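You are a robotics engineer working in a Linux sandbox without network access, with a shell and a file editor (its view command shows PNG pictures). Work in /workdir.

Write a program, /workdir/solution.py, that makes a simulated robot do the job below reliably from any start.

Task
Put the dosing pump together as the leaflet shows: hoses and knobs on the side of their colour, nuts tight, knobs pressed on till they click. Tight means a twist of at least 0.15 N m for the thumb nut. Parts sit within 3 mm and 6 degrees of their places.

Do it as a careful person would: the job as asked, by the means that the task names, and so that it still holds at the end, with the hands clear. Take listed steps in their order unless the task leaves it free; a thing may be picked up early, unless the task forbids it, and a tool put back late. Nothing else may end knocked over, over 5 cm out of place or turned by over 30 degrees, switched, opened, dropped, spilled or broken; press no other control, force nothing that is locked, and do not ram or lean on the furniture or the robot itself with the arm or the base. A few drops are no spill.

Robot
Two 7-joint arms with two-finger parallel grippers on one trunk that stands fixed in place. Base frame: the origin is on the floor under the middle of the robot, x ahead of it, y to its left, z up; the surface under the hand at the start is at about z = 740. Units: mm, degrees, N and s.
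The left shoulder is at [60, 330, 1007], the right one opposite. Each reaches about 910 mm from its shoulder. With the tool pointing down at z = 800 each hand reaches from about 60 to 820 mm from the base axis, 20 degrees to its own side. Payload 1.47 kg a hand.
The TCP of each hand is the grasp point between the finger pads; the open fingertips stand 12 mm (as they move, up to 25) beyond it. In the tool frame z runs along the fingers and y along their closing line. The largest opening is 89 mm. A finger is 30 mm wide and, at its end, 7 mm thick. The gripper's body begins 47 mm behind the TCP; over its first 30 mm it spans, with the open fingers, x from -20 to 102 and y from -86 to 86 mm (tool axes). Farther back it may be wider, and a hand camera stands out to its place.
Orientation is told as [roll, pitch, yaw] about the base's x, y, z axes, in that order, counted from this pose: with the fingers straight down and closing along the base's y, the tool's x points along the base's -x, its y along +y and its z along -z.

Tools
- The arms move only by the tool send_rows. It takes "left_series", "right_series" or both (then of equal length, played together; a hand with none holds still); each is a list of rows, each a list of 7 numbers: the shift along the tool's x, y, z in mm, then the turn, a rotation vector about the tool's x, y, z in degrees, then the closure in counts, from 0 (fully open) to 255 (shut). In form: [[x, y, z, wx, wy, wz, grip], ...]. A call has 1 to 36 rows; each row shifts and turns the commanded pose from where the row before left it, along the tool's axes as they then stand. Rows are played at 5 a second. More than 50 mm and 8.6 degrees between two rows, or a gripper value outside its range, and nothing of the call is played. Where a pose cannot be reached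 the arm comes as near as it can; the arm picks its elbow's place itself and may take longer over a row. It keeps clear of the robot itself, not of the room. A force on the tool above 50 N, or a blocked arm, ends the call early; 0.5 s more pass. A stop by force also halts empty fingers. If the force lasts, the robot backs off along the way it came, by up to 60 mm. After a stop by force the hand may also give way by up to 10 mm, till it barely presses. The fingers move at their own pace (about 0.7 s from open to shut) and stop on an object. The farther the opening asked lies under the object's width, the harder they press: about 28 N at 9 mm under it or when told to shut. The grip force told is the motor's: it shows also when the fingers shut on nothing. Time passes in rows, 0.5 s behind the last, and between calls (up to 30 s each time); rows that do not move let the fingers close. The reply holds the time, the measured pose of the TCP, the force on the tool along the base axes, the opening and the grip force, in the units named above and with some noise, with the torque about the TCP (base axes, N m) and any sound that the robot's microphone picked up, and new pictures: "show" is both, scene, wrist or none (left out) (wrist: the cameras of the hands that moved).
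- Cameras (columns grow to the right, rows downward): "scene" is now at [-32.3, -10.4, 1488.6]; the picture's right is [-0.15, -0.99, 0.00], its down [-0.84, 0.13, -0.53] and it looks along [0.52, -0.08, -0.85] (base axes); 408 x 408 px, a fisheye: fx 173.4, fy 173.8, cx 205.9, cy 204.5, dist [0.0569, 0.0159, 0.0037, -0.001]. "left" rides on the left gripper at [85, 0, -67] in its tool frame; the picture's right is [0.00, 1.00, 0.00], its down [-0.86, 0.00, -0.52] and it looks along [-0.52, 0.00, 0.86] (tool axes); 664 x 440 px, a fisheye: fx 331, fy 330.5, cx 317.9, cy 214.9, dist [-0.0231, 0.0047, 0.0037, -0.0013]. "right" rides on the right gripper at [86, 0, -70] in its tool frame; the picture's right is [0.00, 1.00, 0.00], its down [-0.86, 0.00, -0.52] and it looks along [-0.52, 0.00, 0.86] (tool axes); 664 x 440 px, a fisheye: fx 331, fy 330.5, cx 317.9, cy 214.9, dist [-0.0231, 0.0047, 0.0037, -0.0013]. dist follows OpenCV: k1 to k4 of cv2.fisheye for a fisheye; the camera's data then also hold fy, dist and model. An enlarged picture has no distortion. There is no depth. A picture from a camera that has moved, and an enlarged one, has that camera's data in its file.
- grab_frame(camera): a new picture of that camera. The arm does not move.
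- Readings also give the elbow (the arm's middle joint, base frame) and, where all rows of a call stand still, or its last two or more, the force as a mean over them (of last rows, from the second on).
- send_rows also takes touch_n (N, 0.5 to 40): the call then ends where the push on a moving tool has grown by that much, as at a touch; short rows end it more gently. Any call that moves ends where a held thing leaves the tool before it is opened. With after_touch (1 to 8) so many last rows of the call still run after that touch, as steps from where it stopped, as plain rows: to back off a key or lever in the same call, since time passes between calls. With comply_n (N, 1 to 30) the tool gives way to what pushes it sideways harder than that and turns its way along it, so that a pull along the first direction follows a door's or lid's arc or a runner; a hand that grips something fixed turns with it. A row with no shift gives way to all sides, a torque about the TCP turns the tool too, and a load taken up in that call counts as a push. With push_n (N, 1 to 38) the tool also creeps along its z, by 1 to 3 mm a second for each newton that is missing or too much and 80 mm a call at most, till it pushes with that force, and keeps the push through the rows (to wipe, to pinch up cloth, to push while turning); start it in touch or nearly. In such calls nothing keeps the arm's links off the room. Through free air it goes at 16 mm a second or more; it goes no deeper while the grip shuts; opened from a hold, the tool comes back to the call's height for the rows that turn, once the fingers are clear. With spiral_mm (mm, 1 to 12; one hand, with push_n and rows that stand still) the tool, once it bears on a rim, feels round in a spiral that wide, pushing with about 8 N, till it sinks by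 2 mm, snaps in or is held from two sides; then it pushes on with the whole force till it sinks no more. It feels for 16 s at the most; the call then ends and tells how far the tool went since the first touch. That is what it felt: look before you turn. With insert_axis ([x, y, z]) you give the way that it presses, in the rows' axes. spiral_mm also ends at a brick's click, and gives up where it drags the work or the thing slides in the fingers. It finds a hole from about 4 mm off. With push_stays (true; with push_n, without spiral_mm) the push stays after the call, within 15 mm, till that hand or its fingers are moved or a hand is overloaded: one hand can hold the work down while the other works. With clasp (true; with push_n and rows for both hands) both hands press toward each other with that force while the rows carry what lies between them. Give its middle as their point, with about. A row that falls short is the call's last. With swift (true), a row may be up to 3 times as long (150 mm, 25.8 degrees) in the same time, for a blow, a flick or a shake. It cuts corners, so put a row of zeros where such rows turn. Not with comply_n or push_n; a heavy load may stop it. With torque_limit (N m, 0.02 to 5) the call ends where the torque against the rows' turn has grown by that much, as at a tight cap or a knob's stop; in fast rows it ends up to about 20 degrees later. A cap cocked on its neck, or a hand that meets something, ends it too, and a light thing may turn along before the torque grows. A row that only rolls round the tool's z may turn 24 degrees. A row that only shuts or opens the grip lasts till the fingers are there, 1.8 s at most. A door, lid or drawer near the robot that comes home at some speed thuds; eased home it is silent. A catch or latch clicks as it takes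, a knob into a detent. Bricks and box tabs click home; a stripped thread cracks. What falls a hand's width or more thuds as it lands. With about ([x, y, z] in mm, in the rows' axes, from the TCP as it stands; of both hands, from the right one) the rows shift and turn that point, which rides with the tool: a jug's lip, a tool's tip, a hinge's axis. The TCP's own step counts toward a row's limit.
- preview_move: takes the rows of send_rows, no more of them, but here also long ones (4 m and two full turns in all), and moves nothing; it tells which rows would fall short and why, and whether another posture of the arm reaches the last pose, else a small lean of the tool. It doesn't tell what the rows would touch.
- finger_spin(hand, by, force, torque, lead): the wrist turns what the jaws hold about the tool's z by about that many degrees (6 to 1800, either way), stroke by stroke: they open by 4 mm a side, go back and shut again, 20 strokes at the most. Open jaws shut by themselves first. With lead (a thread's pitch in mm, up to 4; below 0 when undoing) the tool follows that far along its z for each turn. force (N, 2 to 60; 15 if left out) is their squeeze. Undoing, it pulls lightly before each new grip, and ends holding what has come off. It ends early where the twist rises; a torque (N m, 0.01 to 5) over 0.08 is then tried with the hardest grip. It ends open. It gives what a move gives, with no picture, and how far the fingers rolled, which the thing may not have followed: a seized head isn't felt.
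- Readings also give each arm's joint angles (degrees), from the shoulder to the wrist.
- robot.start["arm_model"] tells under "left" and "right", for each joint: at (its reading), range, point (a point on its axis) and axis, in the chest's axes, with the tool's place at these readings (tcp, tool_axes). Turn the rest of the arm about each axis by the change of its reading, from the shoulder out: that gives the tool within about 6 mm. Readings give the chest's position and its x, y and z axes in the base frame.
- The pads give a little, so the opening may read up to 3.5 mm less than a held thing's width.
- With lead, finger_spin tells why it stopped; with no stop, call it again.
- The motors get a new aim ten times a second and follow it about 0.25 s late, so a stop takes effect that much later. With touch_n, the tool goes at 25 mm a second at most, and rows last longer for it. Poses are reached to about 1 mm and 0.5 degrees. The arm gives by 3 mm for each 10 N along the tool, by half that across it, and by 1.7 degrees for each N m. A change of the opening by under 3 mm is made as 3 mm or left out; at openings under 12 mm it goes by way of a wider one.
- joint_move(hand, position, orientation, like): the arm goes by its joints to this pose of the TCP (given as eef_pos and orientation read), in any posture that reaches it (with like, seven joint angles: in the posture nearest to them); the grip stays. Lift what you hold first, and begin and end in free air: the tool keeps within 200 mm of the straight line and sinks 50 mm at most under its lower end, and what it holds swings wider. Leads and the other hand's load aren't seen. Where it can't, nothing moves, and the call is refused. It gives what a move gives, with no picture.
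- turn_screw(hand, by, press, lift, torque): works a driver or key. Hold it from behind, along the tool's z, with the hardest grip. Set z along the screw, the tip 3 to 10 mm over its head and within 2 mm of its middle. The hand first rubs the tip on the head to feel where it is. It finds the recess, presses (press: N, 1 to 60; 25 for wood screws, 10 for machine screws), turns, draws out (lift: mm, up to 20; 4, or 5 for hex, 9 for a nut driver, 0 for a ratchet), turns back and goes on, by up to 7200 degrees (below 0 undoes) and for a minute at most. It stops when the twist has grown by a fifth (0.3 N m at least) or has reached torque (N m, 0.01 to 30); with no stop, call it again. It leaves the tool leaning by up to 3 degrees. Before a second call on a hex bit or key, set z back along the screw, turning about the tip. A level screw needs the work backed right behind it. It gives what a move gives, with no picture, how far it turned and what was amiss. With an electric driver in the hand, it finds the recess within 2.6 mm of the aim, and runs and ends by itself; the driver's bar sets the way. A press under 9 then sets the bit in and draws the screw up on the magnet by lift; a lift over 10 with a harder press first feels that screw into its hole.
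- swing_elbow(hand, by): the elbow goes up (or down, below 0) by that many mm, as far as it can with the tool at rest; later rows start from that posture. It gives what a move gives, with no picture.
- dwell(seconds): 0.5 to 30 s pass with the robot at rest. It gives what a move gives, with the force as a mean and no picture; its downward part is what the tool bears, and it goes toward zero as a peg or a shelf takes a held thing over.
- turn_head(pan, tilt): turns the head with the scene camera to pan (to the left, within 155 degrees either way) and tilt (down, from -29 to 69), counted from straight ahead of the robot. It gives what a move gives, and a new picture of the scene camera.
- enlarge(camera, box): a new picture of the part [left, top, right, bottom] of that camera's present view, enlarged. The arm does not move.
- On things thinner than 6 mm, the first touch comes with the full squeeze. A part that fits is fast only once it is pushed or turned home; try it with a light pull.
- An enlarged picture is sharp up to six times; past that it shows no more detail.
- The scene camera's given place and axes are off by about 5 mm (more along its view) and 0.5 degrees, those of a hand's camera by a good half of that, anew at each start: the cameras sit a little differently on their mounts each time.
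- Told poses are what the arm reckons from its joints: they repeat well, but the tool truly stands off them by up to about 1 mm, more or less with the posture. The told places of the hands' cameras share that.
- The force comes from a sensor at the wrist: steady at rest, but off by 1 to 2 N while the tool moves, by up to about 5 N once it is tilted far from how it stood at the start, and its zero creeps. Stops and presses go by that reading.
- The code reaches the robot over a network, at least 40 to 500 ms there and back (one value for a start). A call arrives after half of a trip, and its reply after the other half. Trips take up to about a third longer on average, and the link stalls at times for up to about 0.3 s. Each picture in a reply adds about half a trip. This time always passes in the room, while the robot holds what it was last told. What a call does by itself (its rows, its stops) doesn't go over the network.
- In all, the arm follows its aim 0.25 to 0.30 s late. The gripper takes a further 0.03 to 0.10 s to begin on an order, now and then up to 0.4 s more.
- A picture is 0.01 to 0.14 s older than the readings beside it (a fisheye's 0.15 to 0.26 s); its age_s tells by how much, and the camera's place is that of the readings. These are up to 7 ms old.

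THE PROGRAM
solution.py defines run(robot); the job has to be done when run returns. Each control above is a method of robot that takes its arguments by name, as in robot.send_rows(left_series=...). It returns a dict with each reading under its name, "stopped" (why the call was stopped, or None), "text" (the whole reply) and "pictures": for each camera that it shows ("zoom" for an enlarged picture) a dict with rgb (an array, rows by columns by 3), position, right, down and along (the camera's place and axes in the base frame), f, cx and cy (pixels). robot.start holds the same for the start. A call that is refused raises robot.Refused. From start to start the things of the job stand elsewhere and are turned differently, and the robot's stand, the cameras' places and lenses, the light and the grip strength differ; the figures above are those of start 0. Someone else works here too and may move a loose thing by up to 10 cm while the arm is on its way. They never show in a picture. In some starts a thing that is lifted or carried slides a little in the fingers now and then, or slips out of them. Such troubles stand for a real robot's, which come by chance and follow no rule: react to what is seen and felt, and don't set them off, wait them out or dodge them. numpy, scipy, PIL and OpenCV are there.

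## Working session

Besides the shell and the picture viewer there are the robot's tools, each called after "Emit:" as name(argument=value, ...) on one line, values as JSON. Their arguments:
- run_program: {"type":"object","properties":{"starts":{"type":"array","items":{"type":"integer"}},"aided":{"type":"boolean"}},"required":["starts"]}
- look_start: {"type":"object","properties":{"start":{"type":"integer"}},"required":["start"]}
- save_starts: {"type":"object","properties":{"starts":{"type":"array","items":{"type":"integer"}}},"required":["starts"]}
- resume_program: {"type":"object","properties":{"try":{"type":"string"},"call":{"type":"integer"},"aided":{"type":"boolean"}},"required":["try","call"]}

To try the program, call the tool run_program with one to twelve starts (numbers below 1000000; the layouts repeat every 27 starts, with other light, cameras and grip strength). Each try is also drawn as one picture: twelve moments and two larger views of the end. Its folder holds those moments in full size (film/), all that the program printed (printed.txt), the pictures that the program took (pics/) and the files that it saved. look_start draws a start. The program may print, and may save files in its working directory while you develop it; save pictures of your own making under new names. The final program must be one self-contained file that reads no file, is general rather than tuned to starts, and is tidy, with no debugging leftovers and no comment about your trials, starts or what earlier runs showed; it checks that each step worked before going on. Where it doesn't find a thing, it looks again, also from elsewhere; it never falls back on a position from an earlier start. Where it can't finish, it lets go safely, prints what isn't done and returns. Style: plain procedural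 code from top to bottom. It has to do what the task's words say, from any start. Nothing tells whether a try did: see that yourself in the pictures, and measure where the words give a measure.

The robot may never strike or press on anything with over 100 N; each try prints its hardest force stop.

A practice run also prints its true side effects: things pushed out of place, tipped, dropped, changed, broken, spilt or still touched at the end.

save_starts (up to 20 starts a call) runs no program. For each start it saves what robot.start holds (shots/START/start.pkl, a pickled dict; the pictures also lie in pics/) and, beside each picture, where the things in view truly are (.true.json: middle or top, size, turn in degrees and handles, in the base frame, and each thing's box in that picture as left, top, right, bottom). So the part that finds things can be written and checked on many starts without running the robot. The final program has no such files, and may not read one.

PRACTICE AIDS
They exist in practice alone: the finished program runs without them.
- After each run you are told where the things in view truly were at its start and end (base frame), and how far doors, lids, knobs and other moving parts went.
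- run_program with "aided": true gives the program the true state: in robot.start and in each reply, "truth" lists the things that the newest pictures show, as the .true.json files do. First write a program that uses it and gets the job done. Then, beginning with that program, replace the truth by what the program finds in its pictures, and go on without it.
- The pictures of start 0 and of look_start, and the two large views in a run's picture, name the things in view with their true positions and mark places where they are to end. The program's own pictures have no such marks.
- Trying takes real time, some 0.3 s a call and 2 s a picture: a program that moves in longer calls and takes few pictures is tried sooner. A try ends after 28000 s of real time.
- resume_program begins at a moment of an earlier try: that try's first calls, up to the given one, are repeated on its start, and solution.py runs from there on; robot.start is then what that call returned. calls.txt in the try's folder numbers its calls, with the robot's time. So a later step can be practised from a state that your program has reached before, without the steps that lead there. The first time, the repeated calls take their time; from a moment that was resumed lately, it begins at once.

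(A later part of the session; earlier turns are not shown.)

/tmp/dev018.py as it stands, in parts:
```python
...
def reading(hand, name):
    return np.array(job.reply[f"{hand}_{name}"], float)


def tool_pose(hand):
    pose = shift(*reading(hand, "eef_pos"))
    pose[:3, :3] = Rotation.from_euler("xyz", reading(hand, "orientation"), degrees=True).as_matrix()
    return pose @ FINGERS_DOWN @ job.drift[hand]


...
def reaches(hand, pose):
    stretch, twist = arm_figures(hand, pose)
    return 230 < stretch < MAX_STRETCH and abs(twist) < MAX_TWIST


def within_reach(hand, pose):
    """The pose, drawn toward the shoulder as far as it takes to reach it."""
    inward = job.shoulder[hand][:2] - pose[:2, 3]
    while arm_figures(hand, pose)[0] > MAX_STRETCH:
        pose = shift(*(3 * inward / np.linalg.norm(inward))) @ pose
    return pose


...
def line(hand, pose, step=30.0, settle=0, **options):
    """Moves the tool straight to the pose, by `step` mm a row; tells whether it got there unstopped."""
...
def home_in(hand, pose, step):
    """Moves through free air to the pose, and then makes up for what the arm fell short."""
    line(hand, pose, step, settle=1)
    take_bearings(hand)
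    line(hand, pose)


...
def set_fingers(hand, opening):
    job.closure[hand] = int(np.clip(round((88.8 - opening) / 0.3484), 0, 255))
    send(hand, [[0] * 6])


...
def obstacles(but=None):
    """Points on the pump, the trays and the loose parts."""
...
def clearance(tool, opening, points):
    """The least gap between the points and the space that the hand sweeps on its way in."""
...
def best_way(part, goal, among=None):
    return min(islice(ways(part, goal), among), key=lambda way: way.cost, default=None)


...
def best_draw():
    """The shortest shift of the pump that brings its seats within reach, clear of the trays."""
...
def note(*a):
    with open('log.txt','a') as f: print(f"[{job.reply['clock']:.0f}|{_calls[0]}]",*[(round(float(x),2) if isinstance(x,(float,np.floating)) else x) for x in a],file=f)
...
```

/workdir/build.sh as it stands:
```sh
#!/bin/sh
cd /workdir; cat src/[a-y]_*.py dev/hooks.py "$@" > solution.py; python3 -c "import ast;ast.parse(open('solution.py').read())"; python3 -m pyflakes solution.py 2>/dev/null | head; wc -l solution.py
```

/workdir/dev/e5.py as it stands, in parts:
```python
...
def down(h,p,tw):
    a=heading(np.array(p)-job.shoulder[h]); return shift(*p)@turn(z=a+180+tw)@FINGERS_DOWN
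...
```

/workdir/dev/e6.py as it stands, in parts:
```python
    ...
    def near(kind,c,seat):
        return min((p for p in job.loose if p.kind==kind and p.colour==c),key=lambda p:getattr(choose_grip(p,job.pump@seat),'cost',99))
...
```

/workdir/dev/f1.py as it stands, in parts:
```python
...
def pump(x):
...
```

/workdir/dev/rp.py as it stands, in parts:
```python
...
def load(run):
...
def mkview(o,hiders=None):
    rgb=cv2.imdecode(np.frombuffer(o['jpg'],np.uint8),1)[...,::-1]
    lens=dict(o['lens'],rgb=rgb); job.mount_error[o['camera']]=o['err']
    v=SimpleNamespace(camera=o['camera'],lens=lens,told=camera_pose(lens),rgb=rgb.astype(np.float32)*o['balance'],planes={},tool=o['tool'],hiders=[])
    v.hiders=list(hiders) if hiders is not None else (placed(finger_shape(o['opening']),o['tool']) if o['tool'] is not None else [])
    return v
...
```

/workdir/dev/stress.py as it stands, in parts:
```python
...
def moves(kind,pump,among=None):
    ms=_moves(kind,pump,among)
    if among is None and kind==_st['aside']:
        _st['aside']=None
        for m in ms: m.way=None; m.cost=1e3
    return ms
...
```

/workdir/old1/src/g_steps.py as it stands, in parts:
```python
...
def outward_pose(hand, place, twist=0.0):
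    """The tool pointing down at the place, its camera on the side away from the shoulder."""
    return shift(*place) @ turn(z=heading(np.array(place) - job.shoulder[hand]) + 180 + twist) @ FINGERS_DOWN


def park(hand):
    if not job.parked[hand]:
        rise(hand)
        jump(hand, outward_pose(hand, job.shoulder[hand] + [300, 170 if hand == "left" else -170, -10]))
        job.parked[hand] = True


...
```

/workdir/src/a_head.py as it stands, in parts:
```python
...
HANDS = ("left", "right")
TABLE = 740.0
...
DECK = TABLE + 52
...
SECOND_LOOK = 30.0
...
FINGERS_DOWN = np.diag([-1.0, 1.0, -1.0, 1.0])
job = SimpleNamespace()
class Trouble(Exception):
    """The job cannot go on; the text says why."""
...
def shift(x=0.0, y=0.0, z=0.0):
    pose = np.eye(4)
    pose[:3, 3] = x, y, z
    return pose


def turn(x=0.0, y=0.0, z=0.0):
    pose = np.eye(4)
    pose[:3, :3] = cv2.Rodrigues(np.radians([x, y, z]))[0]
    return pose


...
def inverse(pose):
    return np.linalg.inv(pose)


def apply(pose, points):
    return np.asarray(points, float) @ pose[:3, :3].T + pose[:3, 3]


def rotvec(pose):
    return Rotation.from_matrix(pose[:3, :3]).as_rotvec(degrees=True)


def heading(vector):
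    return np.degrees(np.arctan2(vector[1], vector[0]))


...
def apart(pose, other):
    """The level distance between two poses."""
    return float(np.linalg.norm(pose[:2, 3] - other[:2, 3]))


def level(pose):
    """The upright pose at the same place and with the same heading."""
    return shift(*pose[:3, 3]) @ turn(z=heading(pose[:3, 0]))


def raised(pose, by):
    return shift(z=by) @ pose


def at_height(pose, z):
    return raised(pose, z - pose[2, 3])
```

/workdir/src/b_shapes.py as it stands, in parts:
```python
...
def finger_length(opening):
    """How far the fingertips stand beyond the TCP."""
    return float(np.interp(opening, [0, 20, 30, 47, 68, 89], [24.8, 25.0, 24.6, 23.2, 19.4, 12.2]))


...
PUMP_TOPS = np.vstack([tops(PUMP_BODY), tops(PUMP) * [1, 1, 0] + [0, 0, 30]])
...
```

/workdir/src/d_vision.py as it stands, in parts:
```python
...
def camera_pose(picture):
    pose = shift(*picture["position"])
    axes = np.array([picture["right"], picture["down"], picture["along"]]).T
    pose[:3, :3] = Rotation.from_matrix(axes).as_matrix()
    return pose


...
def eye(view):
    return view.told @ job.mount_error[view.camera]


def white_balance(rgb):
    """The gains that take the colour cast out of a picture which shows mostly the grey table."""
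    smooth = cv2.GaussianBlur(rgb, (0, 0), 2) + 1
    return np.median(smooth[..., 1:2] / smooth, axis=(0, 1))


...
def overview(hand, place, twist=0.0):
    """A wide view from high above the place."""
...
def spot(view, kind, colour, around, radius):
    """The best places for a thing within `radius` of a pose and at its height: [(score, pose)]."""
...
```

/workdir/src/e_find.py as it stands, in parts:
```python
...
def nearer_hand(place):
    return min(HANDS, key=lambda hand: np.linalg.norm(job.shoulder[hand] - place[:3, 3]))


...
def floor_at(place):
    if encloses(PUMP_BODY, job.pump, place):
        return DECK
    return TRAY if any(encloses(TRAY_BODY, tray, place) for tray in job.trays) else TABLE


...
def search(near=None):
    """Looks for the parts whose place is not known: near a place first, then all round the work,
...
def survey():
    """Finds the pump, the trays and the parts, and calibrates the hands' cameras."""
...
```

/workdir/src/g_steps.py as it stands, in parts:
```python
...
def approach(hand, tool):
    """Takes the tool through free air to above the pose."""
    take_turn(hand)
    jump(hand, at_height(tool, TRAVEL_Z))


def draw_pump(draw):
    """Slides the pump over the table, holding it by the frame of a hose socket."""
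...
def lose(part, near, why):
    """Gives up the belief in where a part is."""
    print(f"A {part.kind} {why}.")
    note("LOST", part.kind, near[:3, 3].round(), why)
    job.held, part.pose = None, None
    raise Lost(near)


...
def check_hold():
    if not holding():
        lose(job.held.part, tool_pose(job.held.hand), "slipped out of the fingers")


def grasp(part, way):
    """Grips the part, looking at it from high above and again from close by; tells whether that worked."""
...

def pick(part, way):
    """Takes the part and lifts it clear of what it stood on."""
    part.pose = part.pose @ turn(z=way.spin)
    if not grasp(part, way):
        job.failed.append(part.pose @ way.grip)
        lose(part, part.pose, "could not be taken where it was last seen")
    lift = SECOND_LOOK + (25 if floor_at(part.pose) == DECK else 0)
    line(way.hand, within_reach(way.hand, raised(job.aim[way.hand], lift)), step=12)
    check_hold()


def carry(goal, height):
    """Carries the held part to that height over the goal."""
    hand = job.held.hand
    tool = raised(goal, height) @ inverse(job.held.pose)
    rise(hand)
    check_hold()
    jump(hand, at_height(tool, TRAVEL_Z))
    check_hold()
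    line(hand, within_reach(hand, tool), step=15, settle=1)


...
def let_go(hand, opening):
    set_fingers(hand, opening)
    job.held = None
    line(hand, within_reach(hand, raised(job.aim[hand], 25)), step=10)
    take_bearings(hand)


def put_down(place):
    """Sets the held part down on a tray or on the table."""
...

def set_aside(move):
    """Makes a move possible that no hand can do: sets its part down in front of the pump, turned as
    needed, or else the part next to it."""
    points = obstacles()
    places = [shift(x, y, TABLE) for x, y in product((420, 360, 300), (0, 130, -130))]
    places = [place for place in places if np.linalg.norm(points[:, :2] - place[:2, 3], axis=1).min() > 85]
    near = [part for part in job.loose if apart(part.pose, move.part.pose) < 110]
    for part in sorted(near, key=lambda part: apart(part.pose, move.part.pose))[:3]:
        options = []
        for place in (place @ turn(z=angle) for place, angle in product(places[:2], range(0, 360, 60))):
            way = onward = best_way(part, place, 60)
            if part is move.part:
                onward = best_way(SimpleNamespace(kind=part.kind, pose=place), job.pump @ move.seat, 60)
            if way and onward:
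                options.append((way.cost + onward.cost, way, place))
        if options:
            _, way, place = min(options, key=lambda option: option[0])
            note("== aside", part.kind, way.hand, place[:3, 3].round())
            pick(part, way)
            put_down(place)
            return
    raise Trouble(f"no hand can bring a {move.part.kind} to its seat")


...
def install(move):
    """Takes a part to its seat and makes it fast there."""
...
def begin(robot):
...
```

View /workdir/v.png

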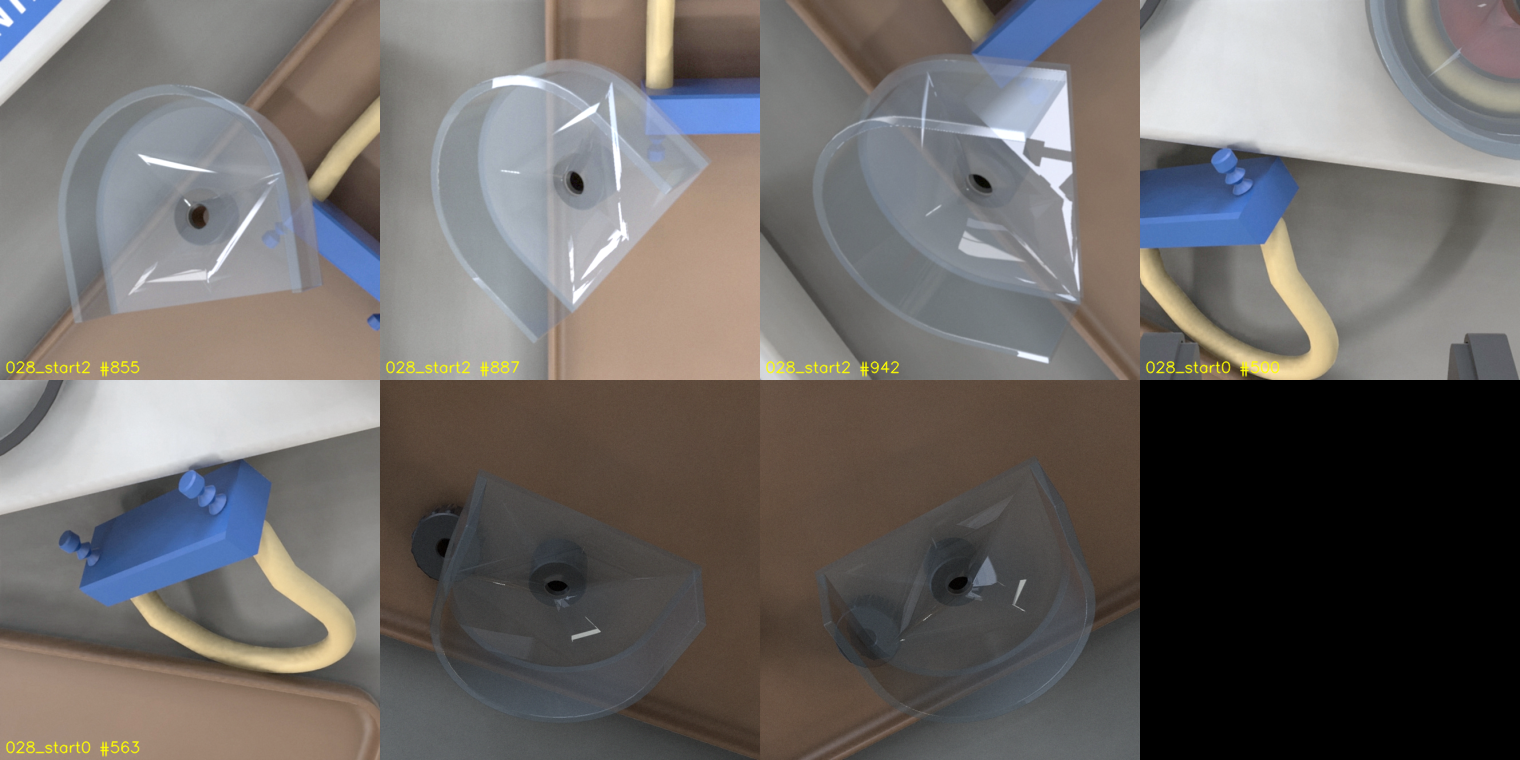

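```bash
cd /workdir; cat > dev/ud2.py <<'E'
exec(open('/workdir/dev/rp.py').read())
import json
def test(view,x,y,z,tag):
    c=eye(view)[:3,3]
    r=spot(view,'cover',None,shift(x,y,z),30)
    print(tag,'cam off',np.hypot(c[0]-x,c[1]-y).round(),[(round(s,2),(p[:2,3]-[x,y]).round(),round(heading(p[:3,0]))) for s,p in r[:1]])
V,F=load('/workdir/runs/028_start2')
for i,o in V.items():
    if 820<i<1010 and o['camera'] in HANDS and o['tool'][2,3]>1000 and o['opening']>80:
        v=mkview(o); v.rgb*=white_balance(v.rgb)
        if np.hypot(*(eye(v)[:2,3]-[655,-248]))<200: test(v,655,-248,744,f'028_2 #{i}')
job.mount_error['left']=np.eye(4)
for k in (324,327,331,337,343,346,350,368,371,374,377,380,383):
    j=json.load(open(f'runs/037_start187/pics/{k}_zoom.json')); rgb=cv2.imread(f'runs/037_start187/pics/{k}_zoom.png')[...,::-1]
    lens={a:(np.array(b) if isinstance(b,list) else b) for a,b in j.items()}; lens['rgb']=rgb
    v=SimpleNamespace(camera='left',lens=lens,told=camera_pose(lens),rgb=rgb.astype(np.float32)); v.rgb*=white_balance(v.rgb)
    if np.hypot(*(eye(v)[:2,3]-[644,346]))<220: test(v,644,346,744,f'187 #{k}')
E
python dev/ud2.py; grep -n "LOST\|FAIL" runs/018_start127/log.txt; tail -25 runs/018_start127/log.txt | cut -c1-160
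```

```text
028_2 #824 cam off 173.0 [(0.81, array([2., 3.]), -20)]
028_2 #827 cam off 173.0 [(0.81, array([2., 3.]), -20)]
028_2 #830 cam off 164.0 [(0.82, array([-2., -3.]), -40)]
028_2 #841 cam off 127.0 [(0.7, array([-2.,  2.]), -30)]
028_2 #852 cam off 177.0 [(0.83, array([0., 6.]), -20)]
028_2 #858 cam off 5.0 [(0.88, array([-3.,  0.]), -40)]
028_2 #861 cam off 5.0 [(0.89, array([-3.,  0.]), -40)]
028_2 #864 cam off 126.0 [(0.69, array([-2.,  2.]), -30)]
028_2 #867 cam off 164.0 [(0.81, array([-2., -3.]), -40)]
028_2 #884 cam off 7.0 [(0.9, array([-3.,  0.]), -40)]
028_2 #890 cam off 3.0 [(0.89, array([-3.,  0.]), -40)]
028_2 #893 cam off 3.0 [(0.89, array([-3.,  0.]), -40)]
028_2 #896 cam off 127.0 [(0.7, array([-2.,  2.]), -30)]
028_2 #899 cam off 164.0 [(0.82, array([-2., -3.]), -40)]
028_2 #916 cam off 1.0 [(0.9, array([-3.,  0.]), -40)]
028_2 #919 cam off 123.0 [(0.71, array([-2.,  2.]), -30)]
028_2 #922 cam off 168.0 [(0.83, array([-3., -2.]), -40)]
028_2 #939 cam off 4.0 [(0.89, array([-3.,  0.]), -30)]
028_2 #945 cam off 2.0 [(0.88, array([-3.,  0.]), -30)]
028_2 #948 cam off 2.0 [(0.88, array([-3.,  0.]), -40)]
028_2 #951 cam off 127.0 [(0.7, array([-2.,  2.]), -30)]
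028_2 #954 cam off 164.0 [(0.82, array([-2., -3.]), -40)]
028_2 #971 cam off 1.0 [(0.91, array([-3.,  0.]), -40)]
028_2 #974 cam off 123.0 [(0.71, array([-2.,  2.]), -30)]
028_2 #977 cam off 166.0 [(0.82, array([-3., -2.]), -40)]
028_2 #994 cam off 4.0 [(0.88, array([-3.,  0.]), -40)]
028_2 #997 cam off 128.0 [(0.68, array([-2.,  2.]), -30)]
028_2 #1000 cam off 163.0 [(0.82, array([-2., -3.]), -40)]
187 #324 cam off 144.0 [(0.67, array([20.,  4.]), 60)]
187 #327 cam off 89.0 [(0.75, array([ 8., -2.]), 90)]
187 #331 cam off 110.0 [(0.91, array([10., -2.]), 80)]
187 #337 cam off 6.0 [(0.96, array([ 9., -2.]), 80)]
187 #343 cam off 6.0 [(0.97, array([ 9., -2.]), 90)]
187 #346 cam off 90.0 [(0.77, array([12., -2.]), 90)]
187 #350 cam off 110.0 [(0.93, array([10.,  0.]), 80)]
187 #368 cam off 7.0 [(0.99, array([8., 2.]), 90)]
187 #371 cam off 89.0 [(0.69, array([15.,  9.]), 120)]
187 #374 cam off 5.0 [(0.97, array([ 8., -2.]), 80)]
187 #377 cam off 90.0 [(0.76, array([12., -2.]), 90)]
187 #380 cam off 110.0 [(0.92, array([10.,  0.]), 80)]
128:[543|293] LOST cover [691. 205. 935.]
[449|238] held hose [-0.2 -0.6 -0.1] [0.2 0. ] 0.95
[460|243] held hose [-0. -0.  0.] [-0.  0.] 0.84
[460|244] pump [-0.13 -0.39  0.06] [ 0.02 -0.01  0.03] 0.81
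[465|246] lined [-0.24 -0.38 23.86]
[469|247] down [-0.2  -0.16 -0.14] [-0.1 -0.7  0.4]
[477|253] pump [-0.2   0.36 -0.26] [-0.02  0.11 -0.01] 0.88
[477|254] seated hose 0 [ 0.1 -0.1 -0.3] 0.1 0.98
[477|254] == install cover yellow right [ 672. -505.  744.] 0 [  0.   0. -40.] 34 0.79
[484|258] loose cover 5 [0.41 0.23 0.  ] 1.0 0.94
[488|261] loose cover 1.5 [0.2  0.07 0.  ] -0.0 0.96
[494|263] grip 19.6 27.8 [ 0.1 -0.8  0.4] [-0.1 -0.1 -0.1]
[494|264] held cover [ 0.6 -0.4 -0.8] [0.4 0.5] 0.83
[503|269] held cover [ 0.2 -0.1  0.6] [-0.   0.1] 0.83
[503|270] pump [ 0.32 -0.38  0.24] [-0.05  0.11  0.03] 0.82
[508|272] lined [-0.31 -0.12 29.39]
[512|273] down [-0.72 -0.08  0.09] [ 0.1 -0.8  0.7]
[519|279] pump [-0.32  0.35 -0.06] [-0.04  0.1  -0.03] 0.8
[519|280] seated cover 0 [ 0.3 -0.4  0.1] 0.0 0.87
[519|280] == install cover blue left [690. 205. 744.] 0 [  0.   0. -60.] 34 0.99
[530|285] loose cover 5 [0.99 0.48 0.  ] -2.7 0.92
[534|288] loose cover 1.5 [-0.27  0.15  0.  ] -0.1 0.95
[540|290] grip 20.0 27.8 [-0.1 -0.2 -0.2] [ 0.5 -0.3  0.1]
[540|291] held cover [-0.1  0.9  0.1] [-0.5 -0.6] 0.94
[543|293]    > send_rows ['stopped in row 4 (left hand): the held thing left the tool; the commanded pose is now the measured one']
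[543|293] LOST cover [691. 205. 935.]
```

```bash
cd /workdir; cp -r src old5/src_037; python - <<'E'
p='src/g_steps.py'
s=open(p).read()

old=s[s.index('def pick(part, way):'):s.index('def carry(goal, height):')]
new='''def pick(part, way):
    """Takes the part and lifts it clear of what it stood on."""
    part.pose = part.pose @ turn(z=way.spin)
    if not grasp(part, way):
        job.failed.append(part.pose @ way.grip)
        if part.kind == "cover" and pinch_wall(part):
            turn_over()
            lose(part, part.pose, "lay on its back and was turned over")
        lose(part, part.pose, "could not be taken where it was last seen")
    lift = SECOND_LOOK + (25 if floor_at(part.pose) == DECK else 0)
    line(way.hand, within_reach(way.hand, raised(job.aim[way.hand], lift)), step=12)
    check_hold()


'''
s=s.replace(old,new)

old=s[s.index('def set_aside(move):'):s.index('    near = [part for part in job.loose if apart(part.pose, move')]
new='''def pinch_wall(part):
    """Feels whether a cover lies on its back, and if so takes it by its round wall, which lines it up with
    the fingers; tells whether they hold it."""
    hand, points = nearer_hand(part.pose), obstacles(part)
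    poses = [pose for _, pose in spot(overview(hand, part.pose), "cover", None, part.pose, 25)[:1]]
    walls = [turn(z=angle) @ shift(0, 37.5, 15 + finger_length(5)) @ turn(z=spin) @ FINGERS_DOWN
             for angle, spin in product((0, 25, -25, 50, -50), (0, 180))]
    for pose, grip in product(poses, walls):
        if reaches(hand, raised(pose @ grip, SECOND_LOOK)) and clearance(pose @ grip, 40, points) > 1:
            approach(hand, pose @ grip)
            set_fingers(hand, 40)
            line(hand, within_reach(hand, raised(pose @ grip, 60)))
            line(hand, raised(pose @ grip, -7), step=3, touch_n=3)
            note("felt", (tool_pose(hand) - pose @ grip)[:3, 3].round(1), reading(hand, "wrist_force"))
            if (tool_pose(hand) - pose @ grip)[2, 3] > 8:
                return False
            line(hand, raised(tool_pose(hand), 2))
            set_fingers(hand, 0)
            note("pinched", reading(hand, "opening"), reading(hand, "wrist_force"))
            job.held = SimpleNamespace(hand=hand, part=part, width=5, pose=inverse(grip))
            line(hand, within_reach(hand, raised(job.aim[hand], 40)), step=10)
            check_hold()
            return True
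    return False


def turn_over():
    """Passes the cover from the hand that holds its wall to the other, which sets it down by its boss."""
    giver, part = job.held.hand, job.held.part
    taker, side = ("right", 1) if giver == "left" else ("left", -1)
    middle, place = shift(400, 0, 980), free_places(part)[0]
    give, take = (middle @ turn(x=angle * side) @ turn(z=180) @ FINGERS_DOWN for angle in (-90, 90))
    approach(giver, outward_pose(giver, apply(middle, [0, 100 * side, 0])))
    line(giver, give)
    check_hold()
    cover = tool_pose(giver) @ job.held.pose @ shift(z=42) @ turn(y=180)
    take = shift(*apply(cover, [0, 0, 33 + finger_length(20)]) - take[:3, 3]) @ take
    set_fingers(taker, 44)
    job.parked[taker] = False
    line(taker, take @ shift(z=-80))
    home_in(taker, take, step=8)
    set_fingers(taker, 0)
    note("taken", reading(taker, "opening"), reading(taker, "wrist_force"), reading(giver, "opening"))
    if abs(reading(taker, "opening") - 20) > 3:
        set_fingers(taker, 44)
        line(taker, take @ shift(z=-80))
        raise Trouble("a cover lies on its back and could not be turned over")
    job.held = SimpleNamespace(hand=taker, part=part, width=20, pose=inverse(take) @ cover)
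    set_fingers(giver, 30)
    line(giver, give @ shift(z=-120), step=15)
    park(giver)
    line(taker, outward_pose(taker, [*place[:2, 3], middle[2, 3]]))
    put_down(level(at_height(job.aim[taker] @ job.held.pose, TABLE)))


def free_places(but=None):
    """Clear places on the table in front of the pump."""
    points = obstacles(but)
    places = [shift(x, y, TABLE) for x, y in product((420, 360, 300), (0, 130, -130))]
    return [place for place in places if np.linalg.norm(points[:, :2] - place[:2, 3], axis=1).min() > 85]


def set_aside(move):
    """Makes a move possible that no hand can do: sets its part down in front of the pump, turned as
    needed, or else the part next to it."""
    places = free_places()
'''
s=s.replace(old,new)
open(p,'w').write(s)
E
cat > dev/flip.py <<'E'

_st={}
def lay_on_back(part,place,drop):
    way=best_way(part,shift(420,0,TABLE)) 
    pick(part,way); giver=way.hand; taker,side=("right",1) if giver=="left" else ("left",-1)
    if nearer_hand(place)!=taker: note('other hand')
    middle=shift(400,0,980)
    give,take=(middle@turn(x=a*side)@turn(z=180)@FINGERS_DOWN for a in (-90,90))
    approach(giver,outward_pose(giver,apply(middle,[0,100*side,0]))); line(giver,give)
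    ghost=tool_pose(giver)@job.held.pose@turn(y=180)@shift(z=-42)
    opts=[ghost@turn(z=a)@shift(0,37.5,17+finger_length(5))@turn(z=s)@FINGERS_DOWN for a in (0,25,-25,50,-50) for s in (0,180)]
    tool=min(opts,key=lambda t:np.linalg.norm(rotvec(inverse(take)@t)))
    set_fingers(taker,30); job.parked[taker]=False
    line(taker,tool@shift(z=-80)); home_in(taker,tool,step=8); set_fingers(taker,0)
    note('REVERSE',np.round(rotvec(inverse(take)@tool)),reading(taker,'opening'),reading(taker,'wrist_force'))
    job.held=SimpleNamespace(hand=taker,part=part,width=5,pose=inverse(tool)@ghost)
    set_fingers(giver,44); line(giver,give@shift(z=-120),step=15); park(giver)
    line(taker,outward_pose(taker,[400,0,980]))
    p=place(taker) if callable(place) else place
    opts=[p@turn(z=a) for a in range(0,360,15)]
    opts=[q for q in opts if reaches(taker,raised(q,40)@inverse(job.held.pose))]
    p=opts[_st['rng'].integers(len(opts))]
    carry(p,40); line(taker,raised(p,drop)@inverse(job.held.pose),step=3,touch_n=3); let_go(taker,40)
    part.pose=None
    return p
def truth_of(tag,near):
    v=overview(nearer_hand(near),near)
    note(tag,v.id,[(t['centre'],t['yaw'],t['tilt']) for t in _last['truth'] or [] if 'cover' in t['name'] and np.hypot(*(near[:2,3]-t['centre'][:2]))<120])
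def run(robot):
    begin(robot); survey()
    rng=_st['rng']=np.random.default_rng(int(job.pump[0,3]*1000))
    for _ in range(3):
        draw=best_draw()
        if draw[:3,3].any(): draw_pump(draw)
    covers=[p for p in job.loose if p.kind=='cover']
    for part in covers:
        way=best_way(part,shift(420,0,TABLE)); taker='right' if way.hand=='left' else 'left'
        tray=job.trays[0 if taker=='left' else 1]
        hard=np.vstack([apply(job.pump,PUMP_TOPS)]+[apply(q.pose,q.tops) for q in job.loose if q is not part])
        for _ in range(5000):
            p=shift(tray[0,3]+rng.uniform(-190,90),tray[1,3]+rng.uniform(-150,150),TABLE); p=at_height(p,floor_at(p))
            if p[2,3]<DECK and np.linalg.norm(hard[:,:2]-p[:2,3],axis=1).min()>58 and abs(p[1,3])<abs(tray[1,3])+80 and np.linalg.norm(p[:2,3]-job.shoulder[taker][:2])<620: break
        try:
            p=lay_on_back(part,p,8); truth_of('LAID',p); search(p)
            for _ in range(5):
                mv=[m for m in moves('cover',job.pump) if m.part is part][0]
                try:
                    install(mv) if mv.way else set_aside(mv)
                    if part.seat is not None: note('DONE'); print('DONE'); break
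                except Lost as lost:
                    truth_of('NOW',lost.args[0]); search(lost.args[0])
        except (Trouble,robot.Refused) as t:
            note('FAILED',t); print('FAILED',t); break
    for hand in HANDS: park(hand)
E
sed -i "s/if nearer_hand(place)!=taker: note('other hand')/pass/" dev/flip.py; ./build.sh dev/flip.py
```

```text
1498 solution.py
```

Emit:
run_program(starts=[3], aided=true)

```text
start 3: the program ran to its end; ended at 405 s after 239 calls; force stops 0; side effects: none; picture: runs/038_start3/film.png
truly, at the start (base frame, mm): dosing pump middle [596.0, -46.0, 792.0], turned 78.0 degrees; pump rotor middle [518.0, 173.0, 756.0], turned -88.0 degrees; pump roller middle [495.0, 237.0, 753.0], turned -88.0 degrees; pump roller middle [545.0, 239.0, 753.0], turned -88.0 degrees; yellow pump hose middle [635.0, 193.0, 755.0], turned -88.0 degrees; pump cover middle [633.0, 308.0, 765.0], turned -88.0 degrees; pump rotor middle [515.0, -250.0, 756.0], turned -90.0 degrees; pump roller middle [495.0, -315.0, 753.0], turned -90.0 degrees; pump roller middle [545.0, -315.0, 753.0], turned -90.0 degrees; blue pump hose middle [632.0, -265.0, 755.0], turned -90.0 degrees; pump cover middle [635.0, -380.0, 765.0], turned -90.0 degrees; thumb nut middle [498.0, 287.0, 750.0], turned -88.0 degrees; yellow speed knob middle [531.0, 339.0, 753.0], turned -88.0 degrees; thumb nut middle [500.0, -365.0, 750.0], turned -90.0 degrees; blue speed knob middle [535.0, -415.0, 753.0], turned -90.0 degrees; brown rinse aid tray middle [580.0, -325.0, 746.0], turned -90.0 degrees
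truly, at the end (base frame, mm): dosing pump middle [596.0, -46.0, 792.0], turned 78.0 degrees; pump rotor middle [518.0, 173.0, 756.0], turned -88.0 degrees; pump roller middle [495.0, 237.0, 753.0], turned -88.0 degrees; pump roller middle [545.0, 239.0, 753.0], turned -88.0 degrees; yellow pump hose middle [635.0, 193.0, 755.0], turned -88.0 degrees; pump cover middle [549.0, -98.0, 813.0], turned 78.0 degrees; pump rotor middle [515.0, -250.0, 756.0], turned -90.0 degrees; pump roller middle [495.0, -315.0, 753.0], turned -90.0 degrees; pump roller middle [545.0, -315.0, 753.0], turned -90.0 degrees; blue pump hose middle [632.0, -265.0, 755.0], turned -90.0 degrees; pump cover middle [574.0, 19.0, 813.0], turned 78.0 degrees; thumb nut middle [498.0, 287.0, 750.0], turned -88.0 degrees; yellow speed knob middle [531.0, 339.0, 753.0], turned -88.0 degrees; thumb nut middle [500.0, -365.0, 750.0], turned -90.0 degrees; blue speed knob middle [535.0, -415.0, 753.0], turned -90.0 degrees; spray rose middle [540.0, -655.0, 754.0], turned -90.0 degrees
A cover lay on its back and was turned over.
DONE
A cover lay on its back and was turned over.
DONE
```

```bash
cd /workdir; cp old5/final_037.py solution.py; sed -n '/found roller/,$p' runs/038_start3/log.txt | grep -v "found roller" | cut -c1-220
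```

```text
[82|46] loose cover 5 [-0.14  0.44  0.  ] [0. 0. 0.] 0.89
[86|49] loose cover 1.5 [0.07 0.32 0.  ] [0.  0.  0.1] 0.95
[90|51] grip 20.0 28.5 [ 0.2  0.5 -0.1] [ 0.1  0.1 -0.2]
[90|52] held cover [ 0.  -0.2 -0.1] [-0.4  0.4] 0.86
[109|61] REVERSE [  0.  -0. -10.] 6.0 [-2.7 -3.4  1. ]
[134|74] LAID 74 [([420.0, 100.0, 761.0], 98.0, 155)]
[136|77] found cover None [415. 100. 740.] -80 [0.87]
[136|77] == install cover blue left [415. 100. 740.] 0 [  0.   0. 140.] 34 1.23
[141|80] loose cover 5 [-0.5 -1.4  0. ] [ 0.   0.  -1.7] 0.31
[157|87] felt [ 0.  -0.1 -3. ] [-0.4 -0.1  0.6]
[159|89] pinched 10.0 [-1.8  0.8  5.3]
[178|98] taken 20.0 [  1.2 -10.6   0.2] 6.0
[196|105] put down [ 1.1  0.5 -2.5]
[198|107] LOST cover [420.  -0. 740.] lay on its back and was turned over
[202|111] NOW 111 [([416.0, 3.0, 761.0], 51.0, 0)]
[204|114] found cover None [420.  -0. 740.] 50 [1.2]
[204|114] == install cover blue left [420.  -0. 740.] 0 [ 0.  0. 80.] 34 0.01
[211|118] loose cover 5 [-0.41 -0.22  0.  ] [0.  0.  1.3] 0.83
[215|121] loose cover 1.5 [ 0.07 -0.01  0.  ] [ 0.   0.  -0.2] 0.76
[219|123] grip 19.6 27.7 [-0.1 -0.2  0.7] [-0.1 -0.1 -0.2]
[219|124] held cover [ 0.9  0.2 -0.5] [ 0.8 -0.2] 0.84
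[225|129] held cover [0.3 0.  0.4] [0.1 0. ] 0.83
[225|130] pump [-0.53  0.51 -0.05] [-0.13 -0.07 -0.02] 0.83
[228|132] lined [-0.04  0.14 29.21]
[232|133] down [-0.14 -1.32 -0.19] [-0.3 -0.1  0.9]
[238|139] pump [-0.23 -0.03  0.33] [-0.12 -0.11  0.02] 0.81
[238|140] seated cover 0 [-0.3  0.  -1. ] 0.0 0.84
[238|140] DONE
[243|144] loose cover 5 [ 0.55 -0.76  0.  ] [0.  0.  2.2] 0.91
[246|147] loose cover 1.5 [ 0.21 -0.06  0.  ] [0. 0. 0.] 0.93
[251|149] grip 19.6 27.7 [-0.2 -0.2  0.2] [-0.1 -1.1 -0.9]
[251|150] held cover [ 0.4 -0.2 -0.2] [0.5 0.7] 0.84
[269|159] REVERSE [-0.  1.  6.] 6.0 [-0.7 -0.1  1.8]
[296|172] LAID 172 [([599.0, -352.0, 765.0], -106.0, 180)]
[299|175] found cover None [ 604. -353.  744.] 80 [1.39]
[299|175] == install cover yellow right [ 604. -353.  744.] 0 [  0.   0. 120.] 34 0.06
[303|178] loose cover 5 [ 0.73 -2.94  0.  ] [ 0.   0.  -6.1] 0.36
[318|185] felt [ 0.6  0.5 -0.2] [0.2 0.  0.7]
[320|187] pinched 6.0 [0.1 0.  0. ]
[338|196] taken 20.0 [-0.1 -3.5  0.9] 6.0
[358|203] put down [ 0.2 -0.3 -2.4]
[361|205] LOST cover [420.   0. 740.] lay on its back and was turned over
[365|209] NOW 209 [([422.0, 5.0, 761.0], -36.0, 0)]
[367|212] found cover None [420.   0. 740.] -40 [1.2]
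[367|212] == install cover yellow left [420.   0. 740.] 0 [  0.   0. 120.] 34 0.68
[372|215] loose cover 5 [-1.22 -0.58  0.  ] [0.  0.  3.9] 0.82
[375|218] loose cover 1.5 [ 0.06 -0.    0.  ] [0.  0.  0.2] 0.89
[379|220] grip 20.0 27.6 [-0.1 -0.4  0.2] [ 0.2 -0.4 -0.4]
[379|221] held cover [ 1.  -0.4 -0.5] [ 0.3 -0.1] 0.85
[387|226] held cover [ 0.1 -0.   0.1] [0. 0.] 0.85
[387|227] pump [-0.08 -0.05 -0.1 ] [-0.16  0.12  0.03] 0.8
[390|229] lined [-0.79 -0.49 28.84]
[394|230] down [-0.77 -0.96 -0.07] [-0.2 -0.7  0.3]
[400|236] pump [ 0.07  0.07 -0.25] [-0.16  0.12  0.01] 0.82
[400|237] seated cover 0 [-0.6 -0.3 -0.3] -0.0 0.84
[400|237] DONE
```

View /workdir/runs/038_start3/film.png

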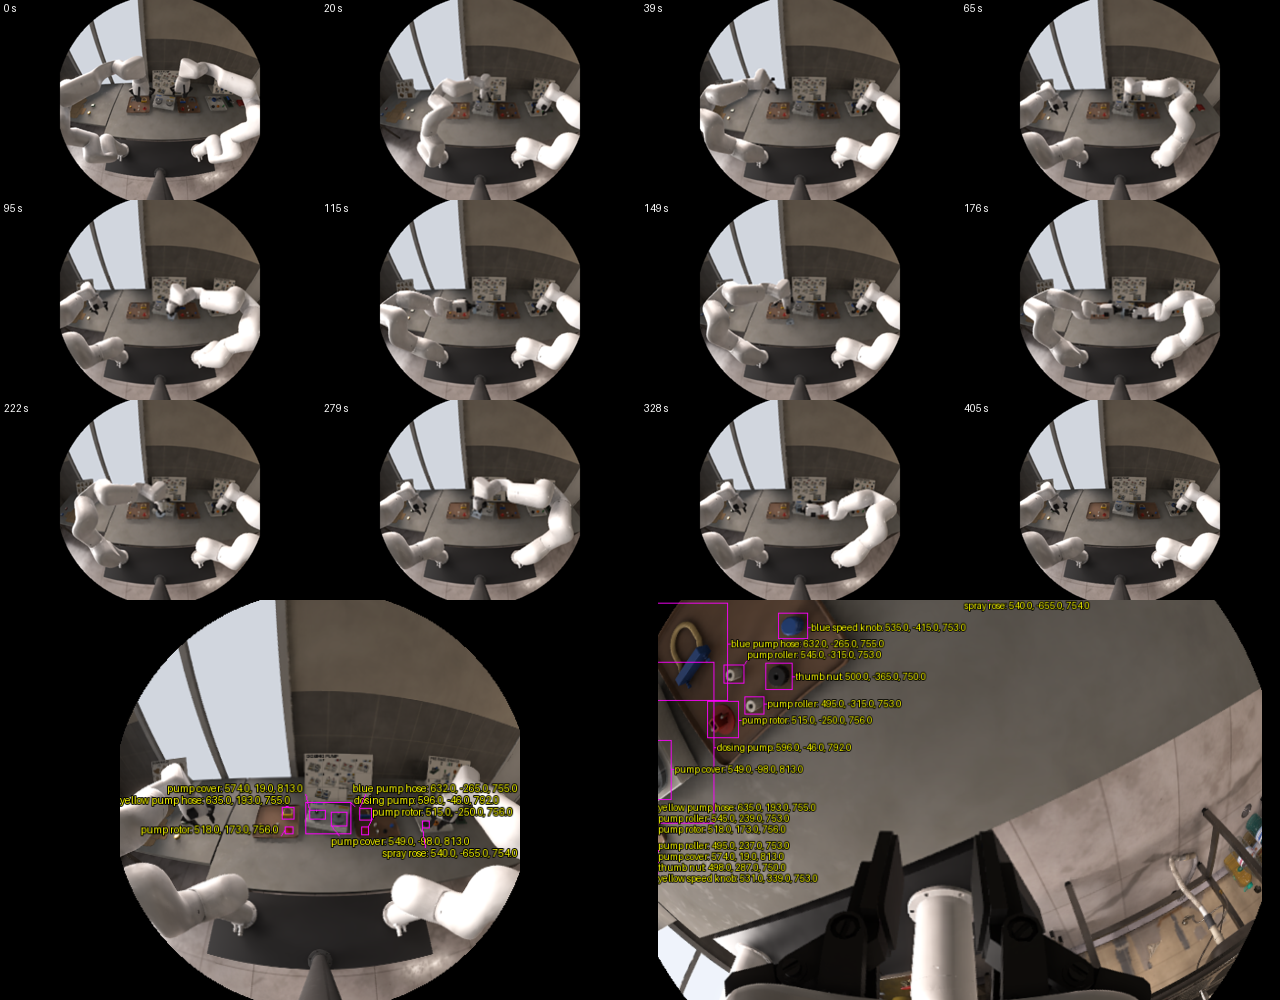

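```bash
cd /workdir; python - <<'E'
p='src/g_steps.py'
s=open(p).read()
old=s[s.index('def pinch_wall(part):'):s.index('def set_aside(move):')]
new='''def free_places(but=None):
    """Clear places on the table in front of the pump."""
    points = obstacles(but)
    places = [shift(x, y, TABLE) for x, y in product((420, 360, 300), (0, 130, -130))]
    places = [place for place in places if np.linalg.norm(points[:, :2] - place[:2, 3], axis=1).min() > 85]
    if not places:
        raise Trouble("there is no room to set a part down")
    return places


def pinch_wall(part):
    """Feels whether a cover lies on its back, and if so lifts it by its round wall, which lines it up with
    the fingers; tells whether they hold it."""
    hand, place = nearer_hand(part.pose), at_height(part.pose, floor_at(part.pose))
    seen, points = spot(overview(hand, place), "cover", None, place, 25), obstacles(part)
    walls = [turn(z=angle) @ shift(0, 37.5, 15 + finger_length(6)) @ turn(z=spin) @ FINGERS_DOWN
             for angle, spin in product((0, 25, -25, 50, -50), (0, 180))]
    for (_, pose), grip in product(seen[:1], walls):
        tool = pose @ grip
        if reaches(hand, raised(tool, SECOND_LOOK)) and clearance(tool, 40, points) > 1:
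            approach(hand, tool)
            set_fingers(hand, 40)
            line(hand, within_reach(hand, raised(tool, 60)))
            line(hand, raised(tool, -7), step=3, touch_n=3)
            note("felt", (tool_pose(hand) - tool)[:3, 3].round(1), reading(hand, "wrist_force"))
            if (tool_pose(hand) - tool)[2, 3] > 10:
                return False
            line(hand, raised(tool_pose(hand), 2))
            set_fingers(hand, 0)
            note("pinched", reading(hand, "opening"), reading(hand, "wrist_force"))
            job.held = SimpleNamespace(hand=hand, part=part, width=6, pose=inverse(grip))
            line(hand, within_reach(hand, raised(job.aim[hand], 40)), step=10)
            check_hold()
            return True
    return False


def turn_over():
    """Passes the cover from the hand that holds its wall to the other, which takes it by its boss;
    the hand that then has it sets it down."""
    giver, part = job.held.hand, job.held.part
    taker, side = ("right", 1) if giver == "left" else ("left", -1)
    middle, place = shift(400, 0, 980), free_places(part)[0]
    give, take = (middle @ turn(x=angle * side) @ turn(z=180) @ FINGERS_DOWN for angle in (-90, 90))
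    approach(giver, outward_pose(giver, apply(middle, [0, 100 * side, 0])))
    line(giver, give)
    check_hold()
    cover = tool_pose(giver) @ job.held.pose @ shift(z=42) @ turn(y=180)
    take = shift(*apply(cover, [0, 0, 33 + finger_length(20)]) - take[:3, 3]) @ take
    job.parked[taker] = False
    set_fingers(taker, 40)
    line(taker, take @ shift(z=-80))
    home_in(taker, take, step=8)
    set_fingers(taker, 0)
    note("taken", reading(taker, "opening"), reading(taker, "wrist_force"), reading(giver, "opening"))
    if abs(reading(taker, "opening") - 20) < 3:
        job.held = SimpleNamespace(hand=taker, part=part, width=20, pose=inverse(take) @ cover)
    holder, other = (taker, giver) if job.held.hand == taker else (giver, taker)
    set_fingers(other, 40)
    line(other, job.aim[other] @ shift(z=-120), step=15)
    park(other)
    line(holder, outward_pose(holder, at_height(place, middle[2, 3])[:3, 3]))
    put_down(level(at_height(job.aim[holder] @ job.held.pose, TABLE)))


'''
s=s.replace(old,new)
s=s.replace('"lay on its back and was turned over"','"lay on its back"')
open(p,'w').write(s)
p='dev/flip.py'
s=open(p).read()
s=s.replace("p=lay_on_back(part,p,8)","p=lay_on_back(part,p,rng.uniform(6,22))")
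open(p,'w').write(s)
E
./build.sh dev/flip.py
```

```text
1501 solution.py
```

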